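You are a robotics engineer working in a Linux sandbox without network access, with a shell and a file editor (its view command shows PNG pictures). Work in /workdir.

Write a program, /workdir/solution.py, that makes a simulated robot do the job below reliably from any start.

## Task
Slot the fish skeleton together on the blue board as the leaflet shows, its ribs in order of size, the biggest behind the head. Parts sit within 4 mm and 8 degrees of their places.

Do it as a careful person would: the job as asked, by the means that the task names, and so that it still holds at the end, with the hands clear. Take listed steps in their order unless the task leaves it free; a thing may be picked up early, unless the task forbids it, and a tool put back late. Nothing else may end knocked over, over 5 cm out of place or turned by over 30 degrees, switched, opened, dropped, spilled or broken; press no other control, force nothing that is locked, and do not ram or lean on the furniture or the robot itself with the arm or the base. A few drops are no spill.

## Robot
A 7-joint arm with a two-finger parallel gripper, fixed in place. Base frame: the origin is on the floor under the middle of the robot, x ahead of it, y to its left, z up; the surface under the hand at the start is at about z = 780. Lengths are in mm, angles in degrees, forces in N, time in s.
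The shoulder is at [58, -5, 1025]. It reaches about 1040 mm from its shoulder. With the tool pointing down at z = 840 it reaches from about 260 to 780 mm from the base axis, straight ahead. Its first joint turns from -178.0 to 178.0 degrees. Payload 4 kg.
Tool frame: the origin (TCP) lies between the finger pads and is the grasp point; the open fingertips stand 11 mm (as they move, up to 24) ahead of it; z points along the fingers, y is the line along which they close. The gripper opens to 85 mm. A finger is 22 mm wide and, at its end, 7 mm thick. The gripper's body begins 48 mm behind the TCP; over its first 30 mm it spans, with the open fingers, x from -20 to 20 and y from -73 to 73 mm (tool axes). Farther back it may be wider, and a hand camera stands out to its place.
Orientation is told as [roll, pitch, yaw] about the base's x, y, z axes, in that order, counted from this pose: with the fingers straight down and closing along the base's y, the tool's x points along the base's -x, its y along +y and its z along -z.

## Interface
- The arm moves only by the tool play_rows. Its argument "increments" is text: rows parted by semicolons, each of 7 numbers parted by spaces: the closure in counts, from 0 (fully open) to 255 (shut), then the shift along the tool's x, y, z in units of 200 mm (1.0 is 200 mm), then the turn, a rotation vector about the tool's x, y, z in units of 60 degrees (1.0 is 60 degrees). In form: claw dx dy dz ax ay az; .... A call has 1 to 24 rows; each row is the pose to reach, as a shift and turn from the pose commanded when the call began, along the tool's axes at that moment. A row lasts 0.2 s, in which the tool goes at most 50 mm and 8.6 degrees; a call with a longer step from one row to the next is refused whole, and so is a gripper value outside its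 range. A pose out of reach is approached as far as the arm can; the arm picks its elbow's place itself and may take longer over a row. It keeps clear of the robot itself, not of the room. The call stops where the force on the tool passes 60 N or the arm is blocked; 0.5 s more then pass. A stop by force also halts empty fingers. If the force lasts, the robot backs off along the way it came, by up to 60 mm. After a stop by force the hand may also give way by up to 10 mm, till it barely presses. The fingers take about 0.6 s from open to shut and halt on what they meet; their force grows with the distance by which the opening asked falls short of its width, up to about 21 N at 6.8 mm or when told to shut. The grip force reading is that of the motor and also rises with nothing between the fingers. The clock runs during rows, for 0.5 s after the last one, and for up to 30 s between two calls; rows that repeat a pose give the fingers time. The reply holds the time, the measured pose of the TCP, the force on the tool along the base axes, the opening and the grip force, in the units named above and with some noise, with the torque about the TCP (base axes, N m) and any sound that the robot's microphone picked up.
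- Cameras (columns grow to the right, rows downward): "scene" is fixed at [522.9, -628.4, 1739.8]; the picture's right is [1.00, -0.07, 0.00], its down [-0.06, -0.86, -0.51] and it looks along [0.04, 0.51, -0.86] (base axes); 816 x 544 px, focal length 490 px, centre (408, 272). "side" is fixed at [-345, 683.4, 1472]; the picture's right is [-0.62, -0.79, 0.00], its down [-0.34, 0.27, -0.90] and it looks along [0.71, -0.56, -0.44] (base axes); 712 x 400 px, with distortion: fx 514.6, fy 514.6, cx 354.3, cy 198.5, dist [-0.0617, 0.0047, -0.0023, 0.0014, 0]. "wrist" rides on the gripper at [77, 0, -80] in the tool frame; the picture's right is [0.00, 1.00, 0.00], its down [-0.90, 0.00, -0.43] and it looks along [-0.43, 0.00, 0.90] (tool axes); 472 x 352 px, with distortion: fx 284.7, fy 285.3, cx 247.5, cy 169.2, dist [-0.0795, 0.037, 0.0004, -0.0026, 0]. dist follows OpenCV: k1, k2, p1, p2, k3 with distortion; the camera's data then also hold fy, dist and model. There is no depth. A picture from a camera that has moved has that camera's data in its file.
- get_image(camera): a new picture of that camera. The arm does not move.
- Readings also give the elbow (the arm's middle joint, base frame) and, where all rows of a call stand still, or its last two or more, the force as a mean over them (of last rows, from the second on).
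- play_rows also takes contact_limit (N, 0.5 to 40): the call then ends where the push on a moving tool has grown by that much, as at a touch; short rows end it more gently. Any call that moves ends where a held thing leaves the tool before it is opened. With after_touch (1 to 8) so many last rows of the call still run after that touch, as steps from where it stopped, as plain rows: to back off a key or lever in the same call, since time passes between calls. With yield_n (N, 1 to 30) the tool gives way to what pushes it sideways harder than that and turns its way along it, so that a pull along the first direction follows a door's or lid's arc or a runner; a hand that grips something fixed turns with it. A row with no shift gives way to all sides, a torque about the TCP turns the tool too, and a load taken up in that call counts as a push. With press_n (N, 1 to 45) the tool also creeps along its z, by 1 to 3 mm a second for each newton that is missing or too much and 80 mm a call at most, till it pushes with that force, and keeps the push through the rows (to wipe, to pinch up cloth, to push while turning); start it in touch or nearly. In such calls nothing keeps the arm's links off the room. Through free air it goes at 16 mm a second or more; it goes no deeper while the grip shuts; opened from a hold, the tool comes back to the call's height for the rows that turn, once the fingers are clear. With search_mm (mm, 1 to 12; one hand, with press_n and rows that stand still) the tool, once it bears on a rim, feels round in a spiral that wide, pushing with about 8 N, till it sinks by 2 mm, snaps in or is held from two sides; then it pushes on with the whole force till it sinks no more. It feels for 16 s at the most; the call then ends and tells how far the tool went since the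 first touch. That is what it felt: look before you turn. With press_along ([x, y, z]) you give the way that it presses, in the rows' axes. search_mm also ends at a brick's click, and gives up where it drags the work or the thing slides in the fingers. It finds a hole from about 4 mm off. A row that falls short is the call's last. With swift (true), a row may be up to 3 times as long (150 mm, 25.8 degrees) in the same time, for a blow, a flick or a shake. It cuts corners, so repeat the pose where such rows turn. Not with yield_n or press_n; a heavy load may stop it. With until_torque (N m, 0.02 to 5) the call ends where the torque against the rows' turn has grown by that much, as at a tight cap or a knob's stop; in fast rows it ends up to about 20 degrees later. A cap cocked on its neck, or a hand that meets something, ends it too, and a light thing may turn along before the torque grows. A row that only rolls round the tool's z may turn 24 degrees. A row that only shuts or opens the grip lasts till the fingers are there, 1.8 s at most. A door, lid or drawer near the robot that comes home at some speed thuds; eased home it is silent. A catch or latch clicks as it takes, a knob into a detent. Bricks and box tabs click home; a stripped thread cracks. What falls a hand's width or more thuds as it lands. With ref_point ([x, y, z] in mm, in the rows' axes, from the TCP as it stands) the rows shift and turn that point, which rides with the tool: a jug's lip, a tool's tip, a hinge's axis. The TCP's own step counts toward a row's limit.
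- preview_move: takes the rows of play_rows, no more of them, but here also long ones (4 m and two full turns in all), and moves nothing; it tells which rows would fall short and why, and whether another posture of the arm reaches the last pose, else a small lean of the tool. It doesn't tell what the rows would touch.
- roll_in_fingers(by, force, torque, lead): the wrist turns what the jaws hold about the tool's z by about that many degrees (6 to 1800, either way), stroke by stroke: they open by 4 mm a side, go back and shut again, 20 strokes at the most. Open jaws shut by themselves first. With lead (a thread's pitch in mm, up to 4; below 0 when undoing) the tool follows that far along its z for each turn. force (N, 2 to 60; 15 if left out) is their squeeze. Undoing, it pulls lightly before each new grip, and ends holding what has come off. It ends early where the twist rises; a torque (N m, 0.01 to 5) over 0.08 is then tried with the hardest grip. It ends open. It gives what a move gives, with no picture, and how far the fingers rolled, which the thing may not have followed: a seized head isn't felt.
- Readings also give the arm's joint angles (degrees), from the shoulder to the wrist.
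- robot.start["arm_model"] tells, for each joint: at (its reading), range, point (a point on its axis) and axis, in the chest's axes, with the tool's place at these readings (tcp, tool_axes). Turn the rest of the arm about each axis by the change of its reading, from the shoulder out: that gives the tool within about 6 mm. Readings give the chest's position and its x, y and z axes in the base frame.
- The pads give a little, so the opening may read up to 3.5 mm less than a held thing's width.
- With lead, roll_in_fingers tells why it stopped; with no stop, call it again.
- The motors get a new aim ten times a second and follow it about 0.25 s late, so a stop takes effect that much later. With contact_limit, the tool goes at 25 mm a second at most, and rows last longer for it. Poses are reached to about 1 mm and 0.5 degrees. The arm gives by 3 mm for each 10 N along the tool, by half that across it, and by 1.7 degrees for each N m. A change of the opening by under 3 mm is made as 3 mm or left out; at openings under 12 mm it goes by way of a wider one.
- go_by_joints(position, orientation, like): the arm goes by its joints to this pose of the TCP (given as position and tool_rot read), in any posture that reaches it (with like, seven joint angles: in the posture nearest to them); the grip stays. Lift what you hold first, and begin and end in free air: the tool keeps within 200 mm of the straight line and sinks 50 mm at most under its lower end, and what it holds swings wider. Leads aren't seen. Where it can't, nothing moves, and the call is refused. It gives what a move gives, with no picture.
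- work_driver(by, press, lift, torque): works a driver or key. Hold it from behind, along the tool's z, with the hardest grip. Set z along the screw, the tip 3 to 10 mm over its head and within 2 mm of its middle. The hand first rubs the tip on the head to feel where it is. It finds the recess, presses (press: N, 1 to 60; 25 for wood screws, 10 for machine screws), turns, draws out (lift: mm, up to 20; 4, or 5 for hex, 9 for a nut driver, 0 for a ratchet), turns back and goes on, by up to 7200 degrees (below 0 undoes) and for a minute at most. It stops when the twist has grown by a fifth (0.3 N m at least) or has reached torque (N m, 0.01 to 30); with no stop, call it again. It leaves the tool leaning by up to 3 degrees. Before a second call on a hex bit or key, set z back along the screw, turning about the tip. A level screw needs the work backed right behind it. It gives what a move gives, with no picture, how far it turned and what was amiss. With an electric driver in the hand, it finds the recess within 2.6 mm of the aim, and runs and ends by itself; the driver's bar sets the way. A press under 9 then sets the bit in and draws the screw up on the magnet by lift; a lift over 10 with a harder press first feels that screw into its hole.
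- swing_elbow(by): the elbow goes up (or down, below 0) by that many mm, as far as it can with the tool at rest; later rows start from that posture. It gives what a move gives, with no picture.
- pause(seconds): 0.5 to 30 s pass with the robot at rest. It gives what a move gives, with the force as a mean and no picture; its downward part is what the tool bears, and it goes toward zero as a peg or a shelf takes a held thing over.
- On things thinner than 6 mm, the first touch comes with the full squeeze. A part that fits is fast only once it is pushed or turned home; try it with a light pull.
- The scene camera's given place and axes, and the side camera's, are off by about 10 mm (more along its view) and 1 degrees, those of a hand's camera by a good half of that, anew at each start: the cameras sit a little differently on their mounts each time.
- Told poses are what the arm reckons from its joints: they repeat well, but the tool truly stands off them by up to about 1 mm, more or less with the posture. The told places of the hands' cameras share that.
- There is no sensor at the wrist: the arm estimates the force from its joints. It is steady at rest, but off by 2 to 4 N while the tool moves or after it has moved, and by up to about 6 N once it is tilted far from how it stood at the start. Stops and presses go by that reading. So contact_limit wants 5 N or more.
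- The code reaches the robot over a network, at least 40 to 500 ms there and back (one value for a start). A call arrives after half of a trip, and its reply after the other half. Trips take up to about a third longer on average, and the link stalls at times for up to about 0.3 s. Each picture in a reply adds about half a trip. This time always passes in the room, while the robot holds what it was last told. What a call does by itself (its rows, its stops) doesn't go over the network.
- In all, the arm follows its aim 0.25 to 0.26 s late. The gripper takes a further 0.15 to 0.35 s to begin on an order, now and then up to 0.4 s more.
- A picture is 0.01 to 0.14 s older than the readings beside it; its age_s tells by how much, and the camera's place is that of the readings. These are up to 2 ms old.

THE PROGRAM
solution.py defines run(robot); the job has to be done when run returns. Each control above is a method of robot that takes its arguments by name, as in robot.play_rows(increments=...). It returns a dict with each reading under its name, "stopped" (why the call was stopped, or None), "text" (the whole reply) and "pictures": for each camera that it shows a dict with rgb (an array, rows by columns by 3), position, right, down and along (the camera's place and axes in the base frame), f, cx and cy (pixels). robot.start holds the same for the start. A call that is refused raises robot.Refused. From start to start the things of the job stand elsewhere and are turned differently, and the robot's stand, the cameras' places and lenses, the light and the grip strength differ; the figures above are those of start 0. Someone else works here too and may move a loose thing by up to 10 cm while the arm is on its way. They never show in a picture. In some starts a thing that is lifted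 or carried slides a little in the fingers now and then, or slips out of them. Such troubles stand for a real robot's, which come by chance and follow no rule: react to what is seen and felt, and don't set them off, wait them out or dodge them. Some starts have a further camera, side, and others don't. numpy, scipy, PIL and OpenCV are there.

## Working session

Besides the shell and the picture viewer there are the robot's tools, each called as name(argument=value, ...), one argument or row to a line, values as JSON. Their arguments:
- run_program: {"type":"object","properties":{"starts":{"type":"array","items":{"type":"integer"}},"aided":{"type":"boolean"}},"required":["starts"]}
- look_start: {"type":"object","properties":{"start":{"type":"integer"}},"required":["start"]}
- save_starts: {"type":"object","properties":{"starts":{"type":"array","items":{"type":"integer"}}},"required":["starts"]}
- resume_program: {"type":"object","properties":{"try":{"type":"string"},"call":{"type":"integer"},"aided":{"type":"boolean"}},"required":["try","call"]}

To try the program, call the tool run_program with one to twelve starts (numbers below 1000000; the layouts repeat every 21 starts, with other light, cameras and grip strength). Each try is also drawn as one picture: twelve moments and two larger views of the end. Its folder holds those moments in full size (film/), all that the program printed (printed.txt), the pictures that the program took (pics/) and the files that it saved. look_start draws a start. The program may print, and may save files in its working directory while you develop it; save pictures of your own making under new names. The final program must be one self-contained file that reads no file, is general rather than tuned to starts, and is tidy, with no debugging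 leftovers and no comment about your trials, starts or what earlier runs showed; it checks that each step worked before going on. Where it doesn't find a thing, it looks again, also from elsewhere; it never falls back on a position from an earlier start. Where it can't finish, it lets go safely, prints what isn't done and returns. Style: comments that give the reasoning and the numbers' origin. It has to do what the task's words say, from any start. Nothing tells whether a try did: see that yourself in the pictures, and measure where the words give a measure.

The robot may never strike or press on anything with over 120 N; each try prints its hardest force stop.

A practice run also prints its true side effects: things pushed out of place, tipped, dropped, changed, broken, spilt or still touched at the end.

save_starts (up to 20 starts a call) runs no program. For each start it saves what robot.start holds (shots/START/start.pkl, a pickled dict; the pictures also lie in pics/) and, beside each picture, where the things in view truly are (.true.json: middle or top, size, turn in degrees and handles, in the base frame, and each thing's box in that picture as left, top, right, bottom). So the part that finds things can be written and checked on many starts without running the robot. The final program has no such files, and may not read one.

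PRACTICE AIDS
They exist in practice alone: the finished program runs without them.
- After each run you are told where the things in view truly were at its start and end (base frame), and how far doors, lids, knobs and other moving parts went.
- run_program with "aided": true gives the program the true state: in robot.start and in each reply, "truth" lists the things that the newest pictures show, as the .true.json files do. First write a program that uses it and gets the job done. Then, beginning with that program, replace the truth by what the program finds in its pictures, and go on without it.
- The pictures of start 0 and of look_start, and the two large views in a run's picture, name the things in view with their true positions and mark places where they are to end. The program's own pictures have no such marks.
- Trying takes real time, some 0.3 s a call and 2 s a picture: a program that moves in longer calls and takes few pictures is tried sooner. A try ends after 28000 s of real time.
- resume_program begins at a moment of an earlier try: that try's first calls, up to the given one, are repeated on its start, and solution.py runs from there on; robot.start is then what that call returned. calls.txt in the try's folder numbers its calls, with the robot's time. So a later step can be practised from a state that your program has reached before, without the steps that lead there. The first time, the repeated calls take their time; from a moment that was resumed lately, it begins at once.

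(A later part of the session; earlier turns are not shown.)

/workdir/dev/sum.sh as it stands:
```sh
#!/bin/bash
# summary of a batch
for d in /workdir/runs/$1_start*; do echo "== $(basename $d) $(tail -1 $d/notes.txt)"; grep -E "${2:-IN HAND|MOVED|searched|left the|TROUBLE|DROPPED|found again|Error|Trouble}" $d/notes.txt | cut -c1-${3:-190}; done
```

```bash
cd /workdir; ls; wc -l src/*.py; dev/sum.sh 015 | head -150
```

```text
build.sh
dev
fish.py
mont.py
pics
runs
shots
solution.py
src
start0
tab.py
   52 src/00_head.py
  111 src/10_shape.py
   68 src/20_kit.py
  205 src/30_view.py
  182 src/40_arm.py
  183 src/50_find.py
  338 src/60_job.py
 1139 total
== 015_start10 real time 677 s, cpu 25 s
[95 214s] searched [ 0.11 -0.08 -0.5 ] (0.10, -0.80, 0.10)
[115 259s] searched [ 1.49 -0.8  -0.23] (0.50, -0.20, 0.80)
== 015_start12 real time 805 s, cpu 24 s
   [105] TRUTH IN HAND plywood seaweed [ 1.01  0.74 36.3 ] -> [ 2.82 -0.2  47.72] yaw -90.0 tilt 1
[109 254s] TROUBLE the board had been moved
   [118] TRUTH MOVED forked prop [ 582. -258.  830.] -90.0 -> [ 578. -259.  830.] -91.0 tilt 0
   [118] TRUTH MOVED blue display board [ 582. -100.  789.] -90.0 -> [ 580. -101.  789.] -91.0 tilt 0
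[118 288s] searched [-1.35 -1.26 10.15] (-5.10, -4.10, 7.80)
[119 290s] TROUBLE the seaweed didn't go home
   [120] TRUTH MOVED forked prop [582.  58. 830.] -90.0 -> [584.  60. 830.] -91.0 tilt 0
   [120] TRUTH MOVED plywood seaweed [634. -26. 821.] -90.0 -> [635. -24. 821.] -91.0 tilt 0
   [120] TRUTH MOVED forked prop [ 578. -259.  830.] -91.0 -> [ 580. -256.  830.] -91.0 tilt 0
   [120] TRUTH MOVED blue display board [ 580. -101.  789.] -91.0 -> [582. -98. 789.] -91.0 tilt 0
[125 303s] TROUBLE the board had been moved
   [134] TRUTH IN HAND plywood seaweed [ 2.82 -0.2  47.72] -> [ 2.51 -0.23 45.04] yaw -91.0 tilt 3
[134 334s] searched [-4.95 -0.91  9.75] (0.50, -1.10, 0.60)
   [135] TRUTH MOVED forked prop [584.  60. 830.] -91.0 -> [584.  64. 830.] -91.0 tilt 0
   [135] TRUTH MOVED plywood seaweed [635. -24. 821.] -91.0 -> [635. -20. 821.] -91.0 tilt 0
   [135] TRUTH MOVED forked prop [ 580. -256.  830.] -91.0 -> [ 580. -252.  830.] -91.0 tilt 0
   [135] TRUTH MOVED blue display board [582. -98. 789.] -91.0 -> [582. -94. 789.] -91.0 tilt 0
[135 351s] searched [-4.68 -0.27  7.87] (-0.70, 2.90, 6.40)
   [169] TRUTH IN HAND fish rib 140 [-1.04 -0.32 74.3 ] -> [-1.31  0.12 78.99] yaw -91.0 tilt 0
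   [253] TRUTH IN HAND fish rib 104 [ 0.5 -1.1 55.9] -> [ 0.27 -0.6  60.8 ] yaw -91.0 tilt 0
   [254] TRUTH MOVED fish backbone [581. -90. 879.] -91.0 -> [583. -90. 879.] -91.0 tilt 0
== 015_start13 real time 751 s, cpu 22 s
   [113] TRUTH MOVED forked prop [631. 108. 830.] -90.0 -> [628. 106. 830.] -91.0 tilt 0
   [113] TRUTH MOVED plywood seaweed [684.  24. 821.] -90.0 -> [679.  23. 821.] -90.0 tilt 0
   [113] TRUTH MOVED forked prop [ 632. -208.  830.] -90.0 -> [ 626. -210.  830.] -90.0 tilt 0
   [113] TRUTH IN HAND plywood seaweed [-4.   -0.12 36.06] -> [-1.94 -0.04 33.21] yaw -90.0 tilt 5
   [113] TRUTH MOVED blue display board [632. -50. 789.] -90.0 -> [627. -52. 789.] -90.0 tilt 0
[113 284s] searched [-3.35 -5.6  -2.12] (2.00, -1.90, 8.80)
   [125] TRUTH MOVED grooved strip [ 812. -124.  789.] -103.0 -> [ 818. -126.  790.] -103.0 tilt 3
   [126] TRUTH MOVED grooved strip [ 818. -126.  790.] -103.0 -> [ 814. -125.  789.] -103.0 tilt 0
   [204] TRUTH IN HAND fish rib 113 [-0.22 -0.47 59.7 ] -> [ 0.3  -0.21 63.9 ] yaw -90.0 tilt 0
   [243] TRUTH IN HAND fish rib 95 [-0.07 -0.21 52.1 ] -> [ 0.1  0.1 56.2] yaw -90.0 tilt 0
   [246] TRUTH IN HAND fish rib 95 [ 0.1  0.1 56.2] -> [-0.2  -0.49 60.2 ] yaw -90.0 tilt 0
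   [301] TRUTH IN HAND fish rib 68 [ 0.15  0.11 38.9 ] -> [ 0.25 -0.07 41.6 ] yaw -90.0 tilt 0
== 015_start14 real time 664 s, cpu 22 s
== 015_start16 real time 513 s, cpu 18 s
   [46] TRUTH IN HAND forked prop [-1.51  0.26 37.77] -> [-1.51  0.39 43.17] yaw -79.0 tilt 0
   [67] TRUTH IN HAND forked prop [-1.16  0.68 37.9 ] -> [-1.    0.43 40.9 ] yaw -90.0 tilt 0
[95 214s] searched [-0.31 -0.09  0.03] (-0.10, -0.10, 0.90)
[115 261s] searched [ 0.31 -0.09 -0.17] (0.00, 0.00, 0.90)
   [127] TRUTH MOVED grooved strip [ 802. -145.  789.] -105.0 -> [ 807. -147.  790.] -105.0 tilt 2
   [128] TRUTH MOVED grooved strip [ 807. -147.  790.] -105.0 -> [ 805. -147.  789.] -105.0 tilt 0
   [224] TEXT ['heard: thud', 'stopped in row 7: the held thing left the tool; the commanded pose is now the measured one']
   [225] TRUTH MOVED fish rib 104 [ 632. -299.  826.] -91.0 -> [ 593. -334.  792.] -109.0 tilt 92
[227 478s] DROPPED rib 5 ({'name': 'fish rib', 'centre': [593.0, -334.0, 792.0], 'size': [6.0, 46.0, 104.0], 'yaw': -109.0, 'tilt': 92, 'foot_top_z': [779.0, 806.0]})
== 015_start17 real time 741 s, cpu 23 s
== 015_start18 real time 702 s, cpu 21 s
[73 153s] searched [ 0.95 -0.67 -0.15] (-1.10, -1.50, 1.00)
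   [92] TRUTH MOVED forked prop [582.  58. 830.] -90.0 -> [584.  58. 830.] -90.0 tilt 0
   [92] TRUTH MOVED forked prop [ 583. -258.  830.] -90.0 -> [ 585. -258.  830.] -90.0 tilt 0
   [92] TRUTH MOVED blue display board [ 582. -100.  789.] -90.0 -> [ 584. -100.  789.] -90.0 tilt 0
[92 209s] searched [ 0.47  1.91 -0.63] (1.60, 1.70, 9.50)
   [182] TRUTH IN HAND fish rib 122 [-0.31 -1.   64.2 ] -> [-1.86  0.12 74.7 ] yaw -91.0 tilt 0
[191 410s] searched [ 1.64 -0.09  9.76] (-0.60, 2.10, 8.90)
== 015_start19 real time 320 s, cpu 12 s
   [104] TRUTH MOVED plywood seaweed [ 727. -392.  821.] -105.0 -> [ 726. -391.  823.] -105.0 tilt 4
   [105] TRUTH MOVED fish rib 122 [ 673. -277.  846.] -105.0 -> [ 676. -279.  846.] -105.0 tilt 1
   [105] TRUTH MOVED fish rib 131 [ 653. -350.  851.] -105.0 -> [ 626. -342.  844.] -105.0 tilt 36
   [105] TRUTH MOVED fish rib 104 [ 643. -387.  837.] -105.0 -> [ 637. -386.  838.] -105.0 tilt 13
   [105] TRUTH MOVED slotted block [ 689. -340.  789.] -105.0 -> [ 692. -340.  789.] -105.0 tilt 0
   [106] TRUTH MOVED fish rib 131 [ 626. -342.  844.] -105.0 -> [ 580. -306.  795.] 165.0 tilt 101
   [106] TRUTH MOVED fish rib 104 [ 637. -386.  838.] -105.0 -> [ 575. -369.  813.] -103.0 tilt 116
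[110 268s] TROUBLE the board had been moved
[116 282s] TROUBLE the board had been moved
[122 296s] TROUBLE the board had been moved
[128 309s] TROUBLE the board had been moved
    raise Trouble("gave up")
fish.Trouble: gave up
== 015_start20 real time 656 s, cpu 22 s
   [132] TRUTH MOVED forked prop [581.   8. 830.] -90.0 -> [582.   7. 830.] -90.0 tilt 2
   [132] TRUTH MOVED forked prop [ 582. -308.  830.] -90.0 -> [ 582. -309.  829.] -90.0 tilt 2
   [133] TRUTH MOVED forked prop [582.   7. 830.] -90.0 -> [582.   8. 829.] -90.0 tilt 0
   [133] TRUTH MOVED forked prop [ 582. -309.  829.] -90.0 -> [ 582. -308.  829.] -90.0 tilt 0
   [257] TRUTH MOVED slotted block [539. 177. 789.] -77.0 -> [538. 179. 789.] -77.0 tilt 0
== 015_start7 real time 654 s, cpu 21 s
   [86] TRUTH IN HAND plywood seaweed [ 0.25 -0.91 35.6 ] -> [ 0.77 -1.1  39.  ] yaw -90.0 tilt 0
[93 194s] searched [-0.61  0.11  3.11] (1.00, 0.40, -1.70)
[111 233s] TROUBLE the board had been moved
[120 252s] searched [-0.03 -0.11 -0.18] (1.30, -2.10, -0.90)
   [132] TRUTH MOVED grooved strip [819.  55. 789.] -90.0 -> [825.  55. 791.] -90.0 tilt 4
   [133] TRUTH MOVED grooved strip [825.  55. 791.] -90.0 -> [822.  55. 789.] -90.0 tilt 0
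   [141] TRUTH MOVED forked prop [632. 158. 830.] -90.0 -> [633. 157. 830.] -90.0 tilt 2
   [142] TRUTH MOVED forked prop [633. 157. 830.] -90.0 -> [632. 158. 829.] -90.0 tilt 0
== 015_start8 real time 681 s, cpu 22 s
   [111] TRUTH MOVED forked prop [581. -42. 830.] -90.0 -> [577. -46. 830.] -90.0 tilt 0
   [111] TRUTH MOVED plywood seaweed [ 634. -125.  821.] -90.0 -> [ 629. -129.  821.] -90.0 tilt 0
   [111] TRUTH MOVED forked prop [ 582. -357.  830.] -90.0 -> [ 577. -362.  830.] -90.0 tilt 0
   [111] TRUTH MOVED blue display board [ 582. -200.  789.] -90.0 -> [ 577. -204.  789.] -90.0 tilt 0
[111 246s] searched [ 3.62 -5.94 -0.26] (4.20, -5.00, 9.60)
   [132] TRUTH MOVED forked prop [577. -46. 830.] -90.0 -> [577. -47. 829.] -90.0 tilt 2
   [133] TRUTH MOVED forked prop [577. -47. 829.] -90.0 -> [577. -46. 829.] -90.0 tilt 0
== 015_start9 real time 703 s, cpu 22 s
[109 249s] TROUBLE the board had been moved
[118 270s] searched [-0.42 -0.18 -0.99] (0.40, 0.60, -0.10)
   [225] TRUTH MOVED fish rib 77 [ 604. -413.  823.] -56.0 -> [ 606. -416.  824.] -55.0 tilt 1
   [225] TRUTH MOVED slotted block [ 642. -410.  789.] -56.0 -> [ 643. -413.  789.] -55.0 tilt 0
   [228] TRUTH IN HAND fish rib 104 [-12.03  -1.36  54.27] -> [-12.1    1.01  54.91] yaw -90.0 tilt 0
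```

```bash
cd /workdir; cat src/00_head.py src/10_shape.py src/20_kit.py src/30_view.py
```

```text
"""Slots the plywood fish skeleton together on its blue board."""
import cv2
import numpy as np
from scipy.ndimage import gaussian_filter1d, map_coordinates
from scipy.optimize import least_squares, linear_sum_assignment
from scipy.spatial import cKDTree
from scipy.spatial.transform import Rotation


# ---------------------------------------------------------------- poses (4 x 4, mm, degrees)

def pose(shift=(0, 0, 0), turn=(0, 0, 0)):
    """A pose from a shift and a rotation vector."""
    m = np.eye(4)
    m[:3, :3] = cv2.Rodrigues(np.radians(np.asarray(turn, float)))[0]
    m[:3, 3] = shift
    return m


def flat(x=0.0, y=0.0, z=0.0, yaw=0.0):
    """A pose that is turned about the vertical only."""
    return pose((x, y, z), (0, 0, yaw))


def raised(m, height):
    return flat(z=height) @ m


def inverse(m):
    return np.linalg.inv(m)


def apply(m, points):
    return np.asarray(points, float) @ m[:3, :3].T + m[:3, 3]


def turn_of(m):
    return Rotation.from_matrix(m[:3, :3]).as_rotvec(degrees=True)


def yaw_of(m):
    return np.degrees(np.arctan2(m[1, 0], m[0, 0]))


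def wrap(angle):
    return (angle + 180.0) % 360.0 - 180.0


def length(v):
    return np.linalg.norm(v, axis=-1)


# ---------------------------------------------------------------- shapes

BLUE, YELLOW, ORANGE, WOOD, GREEN, TABLE, OTHER = range(7)


class Plate:
    """A flat thing: an outline and its slots in the x-y plane, `thick` along z.

    `frame` carries that plane into the thing's own frame, in which z is up.
    """

    def __init__(self, rings, thick, face, rim, frame):
        self.thick, self.face, self.rim, self.frame = thick, face, rim, frame
        turned = []
        for k, ring in enumerate(rings):
            ring = np.array(ring, float)
            # The material lies to the left of every edge.
            anticlockwise = cv2.contourArea(ring.astype(np.float32), True) > 0
            turned.append(ring if anticlockwise == (k == 0) else ring[::-1])
        self.outline = turned[0]
        self.a = np.vstack(turned)
        self.b = np.vstack([np.roll(ring, -1, 0) for ring in turned])
        step = self.b - self.a
        self.out = np.c_[step[:, 1], -step[:, 0]] / length(step)[:, None]
        self.low = np.r_[self.outline.min(0), -thick / 2]
        self.high = np.r_[self.outline.max(0), thick / 2]
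        self.edges = self._edges([len(ring) for ring in turned])

    def _edges(self, sizes):
        """Rows of (start, end, normal of one face, normal of the other) for every edge."""
        rows, first, half = [], 0, self.thick / 2
        for k, size in enumerate(sizes):
            for i in range(first, first + size):
                a, b, out = self.a[i], self.b[i], np.r_[self.out[i], 0]
                before = np.r_[self.out[first + (i - first - 1) % size], 0]
                for side in (1, -1) if k == 0 else (1,):    # slots are blind
                    rows.append([[*a, side * half], [*b, side * half], [0, 0, side], out])
                if k == 0:
                    rows.append([[*a, -half], [*a, half], before, out])
            first += size
        return np.array(rows, float)

    def inside(self, points):
        """Whether points of the plane lie within the outline (even-odd rule)."""
        a, b = self.outline, np.roll(self.outline, -1, 0)
        x, y = points[:, :1], points[:, 1:2]
        rise = np.where(b[:, 1] == a[:, 1], 1e-9, b[:, 1] - a[:, 1])
        crossed = ((a[:, 1] > y) != (b[:, 1] > y)) & (
            x < a[:, 0] + (y - a[:, 1]) * (b[:, 0] - a[:, 0]) / rise)
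        return crossed.sum(1) % 2 == 1

    def distance(self, points):
        """How far points (in the plate's axes) are from it."""
        a, step = self.outline, np.roll(self.outline, -1, 0) - self.outline
        off = points[:, None, :2] - a
        along = np.clip((off * step).sum(2) / (step ** 2).sum(1), 0, 1)
        beside = length(off - along[..., None] * step).min(1) * ~self.inside(points)
        return np.hypot(beside, np.maximum(np.abs(points[:, 2]) - self.thick / 2, 0))

    def rim_points(self, spacing=4.0):
        """Points along the outline of both faces, in the thing's own frame."""
        ring = np.vstack([np.linspace(a, b, int(length(b - a) / spacing) + 1, endpoint=False)
                          for a, b in zip(self.outline, np.roll(self.outline, -1, 0))])
        return apply(self.frame, np.vstack([np.c_[ring, np.full(len(ring), side * self.thick / 2)]
                                            for side in (1, -1)]))

    def hit(self, eye, rays):
        """How far along each ray (in the plate's axes) it is met, and whether on a face."""
        rays = np.where(np.abs(rays) < 1e-9, 1e-9, rays)
        t0, t1 = (self.low - eye) / rays, (self.high - eye) / rays
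        enter, leave = np.minimum(t0, t1).max(1), np.maximum(t0, t1).min(1)
        depth, on_face = np.full(len(rays), np.inf), np.zeros(len(rays), bool)
        near = np.flatnonzero((enter <= leave) & (leave > 0))
        if len(near):
            d = rays[near]
            t = np.minimum(t0[near, 2], t1[near, 2])
            face = np.where(self.inside(eye[:2] + t[:, None] * d[:, :2]) & (t > 0), t, np.inf)
            n = len(self.outline)
            a, step, out = self.a[:n], self.b[:n] - self.a[:n], self.out[:n]
            facing = d[:, :2] @ out.T
            t = ((a - eye[:2]) * out).sum(1) / np.minimum(facing, -1e-9)
            along = (((eye[:2] - a) * step).sum(1) + t * (d[:, :2] @ step.T)) / (step ** 2).sum(1)
            met = ((facing < 0) & (t > 0) & (along >= 0) & (along <= 1)
                   & (np.abs(eye[2] + t * d[:, 2:]) <= self.thick / 2))
            rim = np.where(met, t, np.inf).min(1)
            depth[near], on_face[near] = np.minimum(face, rim), face < rim
        return depth, on_face


def box(x, y, size_x, size_y):
    return [(x + i * size_x / 2, y + j * size_y / 2) for i, j in ((-1, -1), (1, -1), (1, 1), (-1, 1))]


def mirrored(half):
    """A symmetric outline from its right half, given from the bottom up."""
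    return half + [(-x, y) for x, y in half[::-1] if x > 0]


def cast(bodies, eye, rays):
    """Depth, index of the body and colour that each ray meets first; bodies are (plate, pose)."""
    depth = np.full(len(rays), np.inf)
    which, colour = np.full(len(rays), -1), np.full(len(rays), TABLE)
    for k, (plate, place) in enumerate(bodies):
        back = inverse(place @ plate.frame)
        t, on_face = plate.hit(apply(back, eye), rays @ back[:3, :3].T)
        nearer = t < depth
        depth[nearer], which[nearer] = t[nearer], k
        colour[nearer] = np.where(on_face[nearer], plate.face, plate.rim)
    return depth, which, colour


# ---------------------------------------------------------------- the kit
# All sizes were measured on the parts in close-up pictures. A base's frame lies in the middle
# of its top, x along it; a part's frame lies in the middle of its foot, x across its face.

PLY = 6.0           # thickness of every part
SLOT = 6.6          # width of every slot
BASE_HEIGHT = 18.0  # of the board, the blocks and the strip
SLOT_DEPTH = 13.0   # of the slots in them
TABLE_Z = 780.0     # from the robot's description
BASE_Z = TABLE_Z + BASE_HEIGHT


def base_plate(size, slots, colour):
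    return Plate([box(0, 0, *size)] + slots, BASE_HEIGHT, colour, colour, flat(z=-BASE_HEIGHT / 2))


def part_plate(outline, colour):
    return Plate([outline], PLY, colour, WOOD, pose(turn=(90, 0, 0)))


def rib_plate(height, width):
    """An oval (a superellipse of power 2.4) with two flat feet, slotted up to its middle."""
    angles = np.radians(np.arange(-75, 76, 15))
    side = zip(width / 2 * np.cos(angles) ** (2 / 2.4),
               height / 2 * (1 + np.sign(angles) * np.abs(np.sin(angles)) ** (2 / 2.4)))
    side = [(x, z) for x, z in side if x > 12 or z > height / 2]
    slot = [(SLOT / 2, height / 2), (SLOT / 2, 4), (SLOT / 2 + 2.5, 0), (10.8, 0)]
    return part_plate(mirrored(slot + side + [(0, height)]), ORANGE)


PROP = part_plate(mirrored([(18.5, 0), (20, 1.5), (20, 21), (13, 52), (14.3, 84), (11.5, 89),
                            (5.8, 89), (3.3, 85), (3.3, 68)]), WOOD)
WEED = part_plate(mirrored([(10.5, 0), (12, 1.5), (12, 18), (22, 34), (24, 56), (6, 33),
                            (8, 55), (0, 72)]), GREEN)
RIBS = [rib_plate(140 - 9 * k, 58 - 3 * k) for k in range(9)]
BOARD_SLOTS = np.array([(-158, 0, 0), (158, 0, 0), (-75, 52, 0), (75, -52, 0)], float)
BOARD = base_plate((370, 136), [box(x, y, SLOT, 41) for x, y, _ in BOARD_SLOTS[:2]]
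                   + [box(x, y, 25, SLOT) for x, y, _ in BOARD_SLOTS[2:]], BLUE)
FORK_Z = 68.0                               # the bottom of a prop's fork over its foot
NOTCH_Z = 27.0                              # the top of a notch over the backbone's foot
NOTCH_X = 158.0                             # the backbone's notches and the board's end slots
RIB_X = -106.0 + 27.0 * np.arange(9)        # the backbone's slots, from the head back
SPINE_Z = 52.0                              # the backbone's middle line over its foot


def spine_plate():
    half = SLOT / 2
    top = [(x + dx, z) for x in RIB_X[::-1] for dx, z in (
        (half + 1.5, 14), (half, 11.5), (half, 0), (-half, 0), (-half, 11.5), (-half - 1.5, 14))]
    head = [(-118, 14), (-120, 30), (-128, 54), (-150, 50), (-174, 38.5), (-190, 24.5),
            (-202.5, 5), (-184.5, -3), (-201.5, -12.5), (-190, -28), (-176, -39), (-163, -45.2),
            (-NOTCH_X - half, -42.5), (-NOTCH_X - half, -25), (-NOTCH_X + half, -25),
            (-NOTCH_X + half, -47.5), (-153.2, -50), (-140, -52), (-127.5, -52), (-120, -31),
            (-118, -14)]
    tail = [(124, -14), (153.2, -34.8), (NOTCH_X - half, -32.5), (NOTCH_X - half, -25),
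            (NOTCH_X + half, -25), (NOTCH_X + half, -37.5), (162.8, -40), (182, -52), (194.6, -52),
            (176.5, 0), (194.6, 52), (182, 52), (124, 14)]
    return part_plate([(x, z + SPINE_Z) for x, z in top + head + tail], YELLOW)


SPINE = spine_plate()
STRIP = base_plate((410, 50), [box(0, 0, 390, SLOT)], WOOD)


def block_plate(count):
    ribs = [box(38 * (k - (count - 1) / 2), -32, SLOT, 47.6) for k in range(count)]
    return base_plate((200, 170), ribs + [box(-45, 50, SLOT, 41), box(40, 50, 25, SLOT)], WOOD)

# ---------------------------------------------------------------- pictures

def colours_of(rgb):
    """The colour class of each pixel, from log ratios that shade and exposure leave alone."""
    light = np.log(cv2.GaussianBlur(rgb.astype(np.float32), (0, 0), 0.7) + 6)
    tint = np.dstack([light[..., 0] - light[..., 1], light[..., 1] - light[..., 2]])
    # The grey table fills most of every picture and gives the white balance.
    grey = (length(tint) < 0.22) & (light[..., 1] > np.log(70))
    level = np.log(140)
    if grey.mean() > 0.02:
        tint, level = tint - np.median(tint[grey], 0), np.median(light[..., 1][grey])
    hue, strength = np.degrees(np.arctan2(tint[..., 1], tint[..., 0])), length(tint)
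    # Measured tints: blue (-0.33, -0.43), yellow (0.26, 0.95), orange (0.68, 0.85),
    # wood (0.34, 0.32), green (-0.45, 0.65). The limits lie halfway between them.
    return np.select(
        [light.max(2) < level - 1.3, strength < 0.22, (hue > -160) & (hue < -95),
         (hue > 100) & (hue < 145), (hue > 66) & (hue <= 100) & (strength > 0.55),
         (hue > 25) & (hue <= 66) & (tint[..., 0] > 0.56), (hue > 15) & (hue <= 80)],
        [OTHER, TABLE, BLUE, GREEN, YELLOW, ORANGE, WOOD], OTHER)


class View:
    """A picture with its camera. `told` is the camera's pose as the robot reports it."""

    def __init__(self, picture, mount=None):
        self.rgb = picture["rgb"]
        self.size = np.array(self.rgb.shape[1::-1])
        self.focal = np.array([picture["f"], picture.get("fy", picture["f"])])
        self.centre = np.array([picture["cx"], picture["cy"]])
        self.dist = np.array(picture.get("dist", np.zeros(5)), float)
        self.told = np.eye(4)
        axes = np.column_stack([picture[k] for k in ("right", "down", "along")])
        self.told[:3, :3] = Rotation.from_matrix(axes).as_matrix()
        self.told[:3, 3] = picture["position"]
        self.camera = self.told if mount is None else self.told @ mount
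        self.hand = []      # the fingers, which hide things
        self.colours = colours_of(self.rgb)

    def project(self, points, camera=None):
        p = apply(inverse(self.camera if camera is None else camera), points)
        z = np.maximum(p[..., 2], 1e-3)
        # Far outside the picture the lens model folds back, so points are held short of that.
        x, y = np.clip(p[..., 0] / z, -2, 2), np.clip(p[..., 1] / z, -2, 2)
        k1, k2, p1, p2, k3 = self.dist
        r2 = x * x + y * y
        gain = 1 + r2 * (k1 + r2 * (k2 + r2 * k3))
        bent = [x * gain + 2 * p1 * x * y + p2 * (r2 + 2 * x * x),
                y * gain + p1 * (r2 + 2 * y * y) + 2 * p2 * x * y]
        return np.stack(bent, -1) * self.focal + self.centre

    def rays(self, pixels):
        """Directions, in the base frame, in which pixels look."""
        unit = (np.asarray(pixels, float) - self.centre) / self.focal
        xy = cv2.undistortPoints(unit[:, None], np.eye(3), self.dist)[:, 0] if len(unit) else unit
        return np.c_[xy, np.ones(len(xy))] @ self.camera[:3, :3].T

    def within(self, pixels, margin=0):
        return ((pixels >= margin) & (pixels <= self.size - 1 - margin)).all(-1)

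    def colours_at(self, points):
        """The colour seen at points of the base frame; OTHER where they can't be seen."""
        eye, pixels = self.camera[:3, 3], self.project(points)
        seen = self.within(pixels)
        seen[seen] = np.isinf(cast(self.hand, eye, points[seen] - eye)[0])
        column, row = np.round(np.where(seen[:, None], pixels, 0)).astype(int).T
        return np.where(seen, self.colours[row, column], OTHER)

    def pixels_around(self, points, step=1):
        """A grid of pixels over the box in which the points appear."""
        pixels = self.project(points)
        low = np.clip(pixels.min(0), 0, self.size).astype(int)
        high = np.clip(pixels.max(0) + 1, 0, self.size).astype(int)
        return np.mgrid[low[0]:high[0]:step, low[1]:high[1]:step].reshape(2, -1).T


class Edges:
    """Points on the edges of some bodies that a view can see, with the picture across each."""

    STEP = 0.25     # px between samples across an edge

    def __init__(self, view, bodies, others=(), reach=3.0):
        self.view, self.reach = view, reach
        eye = view.camera[:3, 3]
        points, ways, owner = [], [], []
        for k, (plate, place) in enumerate(bodies):
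            m = place @ plate.frame
            a, b = apply(m, plate.edges[:, 0]), apply(m, plate.edges[:, 1])
            faces = plate.edges[:, 2:] @ m[:3, :3].T
            facing = (np.einsum("nfi,ni->nf", faces, eye - a) > 0).sum(1)
            # A shallow bend between two visible faces leaves no line in the picture.
            shown = (facing == 1) | ((facing == 2) & ((faces[:, 0] * faces[:, 1]).sum(1) < 0.6))
            a, b = a[shown], b[shown]
            span = np.minimum(length(view.project(a) - view.project(b)), 2 * view.size[0])
            for p, q, count in zip(a, b, np.round(span / 3).astype(int)):
                points.append(p + (np.arange(count)[:, None] + 0.5) / max(count, 1) * (q - p))
                ways.append(np.tile((q - p) / length(q - p), (count, 1)))
                owner.append(np.full(count, k))
        points, ways, owner = np.vstack(points), np.vstack(ways), np.concatenate(owner)
        pixels = view.project(points)
        keep = np.flatnonzero(view.within(pixels, 3) & (points[:, 2] > TABLE_Z + 1))
        distance = length(points[keep] - eye)
        depth = cast([*bodies, *others, *view.hand], eye, (points[keep] - eye) / distance[:, None])[0]
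        keep = keep[depth > distance - 0.5]
        points, pixels, owner = points[keep], pixels[keep], owner[keep]
        along = view.project(points + 0.1 * ways[keep]) - pixels
        along /= np.maximum(length(along), 1e-9)[:, None]
        normals = along[:, ::-1] * [1, -1]
        # Two edges under 3 px apart blur into one that lies where neither does.
        keep = np.ones(len(points), bool)
        i, j = cKDTree(pixels).query_pairs(3.5, output_type="ndarray").T
        for p, q in ((i, j), (j, i)):
            apart = np.abs(((pixels[q] - pixels[p]) * normals[p]).sum(1))
            keep[p[(apart > 0.7) & (apart < 3.0)]] = False
        self.points, self.pixels, self.normals = points[keep], pixels[keep], normals[keep]
        self.owner = owner[keep]
        self.slope = self._slopes(along[keep])

    def _slopes(self, along):
        """How fast the colour changes across each edge, from -reach to reach."""
        self.offsets = np.arange(-self.reach - 1, self.reach + 1.01, self.STEP)
        at = (self.pixels[:, None, None] + self.offsets[:, None, None] * self.normals[:, None, None]
              + np.arange(-1.5, 2)[:, None] * along[:, None, None])
        image = self.view.rgb.astype(np.float32)
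        colour = np.stack([map_coordinates(image[..., c], [at[..., 1], at[..., 0]], order=1,
                                           mode="nearest").mean(2) for c in range(3)], -1)
        return length(gaussian_filter1d(colour, 0.6 / self.STEP, axis=1, order=1)) / self.STEP

    def peaks(self, expected, window):
        """The strongest edge within `window` px of where each is expected, and its weight."""
        s = self.slope
        is_peak = (s[:, 1:-1] >= s[:, :-2]) & (s[:, 1:-1] > s[:, 2:])
        away = np.abs(self.offsets[1:-1] - expected[:, None])
        merit = np.where(is_peak & (away <= window), s[:, 1:-1] / (1 + (away / window) ** 2), 0)
        rows, k = np.arange(len(s)), merit.argmax(1) + 1
        before, top, after = s[rows, k - 1], s[rows, k], s[rows, k + 1]
        shift = 0.5 * (after - before) / np.maximum(2 * top - before - after, 1e-9)
        # Grain and wood figure stay under 4 levels a pixel; edges from 15 on are fully trusted.
        weight = np.clip((top - 4) / 11, 0, 1) * (merit.max(1, initial=0) > 0)
        return self.offsets[k] + np.clip(shift, -1, 1) * self.STEP, weight

    def moved(self, motion=np.eye(4), camera=None):
        """How far the points go across their edges when the bodies move or the camera does."""
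        pixels = self.view.project(apply(motion, self.points), camera)
        return ((pixels - self.pixels) * self.normals).sum(1)


def fit(view, bodies, others, centre, axes, doubt, reach):
    """The motion of the bodies that lays their edges on the picture's, and how well it does.

    `axes` picks the free ones of x, y, z and the three turns in the frame `centre`; `doubt` is
    how far off each may be (mm, degrees), `reach` how far to search (px). How well is the share
    of the visible edge points that have an edge of the picture within 0.7 px. It is counted for
    each axis over the points that tell about it, and the worst counts: a board's long sides fit
    however far it has slid along them.
    """
    doubt = np.asarray(doubt, float)

    def motion(values):
        six = np.zeros(6)
        six[list(axes)] = values
        return centre @ pose(six[:3], six[3:]) @ inverse(centre)

    def edges_at(values, px):
        return Edges(view, [(p, motion(values) @ m) for p, m in bodies], others, px)

    values = np.zeros(len(axes))
    edges = edges_at(values, reach)
    if len(edges.points) < 8:
        return np.eye(4), 0.0
    if reach > 2:
        values = _best_on_grid(edges, motion, doubt)
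    for window in (2.0, 1.5, 1.2):
        edges = edges_at(values, window)
        if len(edges.points) < 8:
            return np.eye(4), 0.0
        found, weight = edges.peaks(np.zeros(len(edges.points)), window)
        undo = inverse(motion(values))
        # Neighbouring points err together, so each counts as good to 0.7 px only.
        values = least_squares(
            lambda v: np.r_[(edges.moved(motion(v) @ undo) - found) * np.sqrt(weight), 0.7 * v / doubt],
            values, loss="soft_l1", f_scale=0.3, max_nfev=12).x
    at = edges.moved(motion(values) @ undo)
    fits = (np.abs(at - found) < 0.7) & (weight > 0)
    telling = np.array([edges.moved(motion(values + 0.1 * e) @ undo) - at for e in np.eye(len(axes))]) ** 2
    return motion(values), float(np.min(telling @ fits / (telling.sum(1) + 1e-9)))


def _best_on_grid(edges, motion, doubt):
    """Tries all motions within the doubt at once, so that no edge is taken for its neighbour."""
    pick = slice(None, None, len(edges.points) // 400 + 1)
    rate = np.array([edges.moved(motion(0.1 * e)) for e in np.eye(len(doubt))])[:, pick] * 10
    merit = gaussian_filter1d(np.minimum(edges.slope[pick], 18), 0.5 / Edges.STEP, axis=1)
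    merit[:, [0, -1]] = 0
    ticks = []
    for limit, px in zip(doubt, np.percentile(np.abs(rate), 80, axis=1)):
        count = int(min(limit * px, edges.reach) / 1.1)
        ticks.append(np.arange(-count, count + 1) * 1.1 / max(px, 1e-6))
    grid = np.stack(np.meshgrid(*ticks), -1).reshape(-1, len(doubt))
    rows, score = np.arange(len(merit)), []
    for chunk in np.array_split(grid, len(grid) // 2000 + 1):
        at = np.round((chunk @ rate - edges.offsets[0]) / Edges.STEP).astype(int)
        score.append(merit[rows, np.clip(at, 0, merit.shape[1] - 1)].mean(1))
    return grid[np.argmax(np.concatenate(score) * (1 - 0.03 * length(grid / doubt)))]
```

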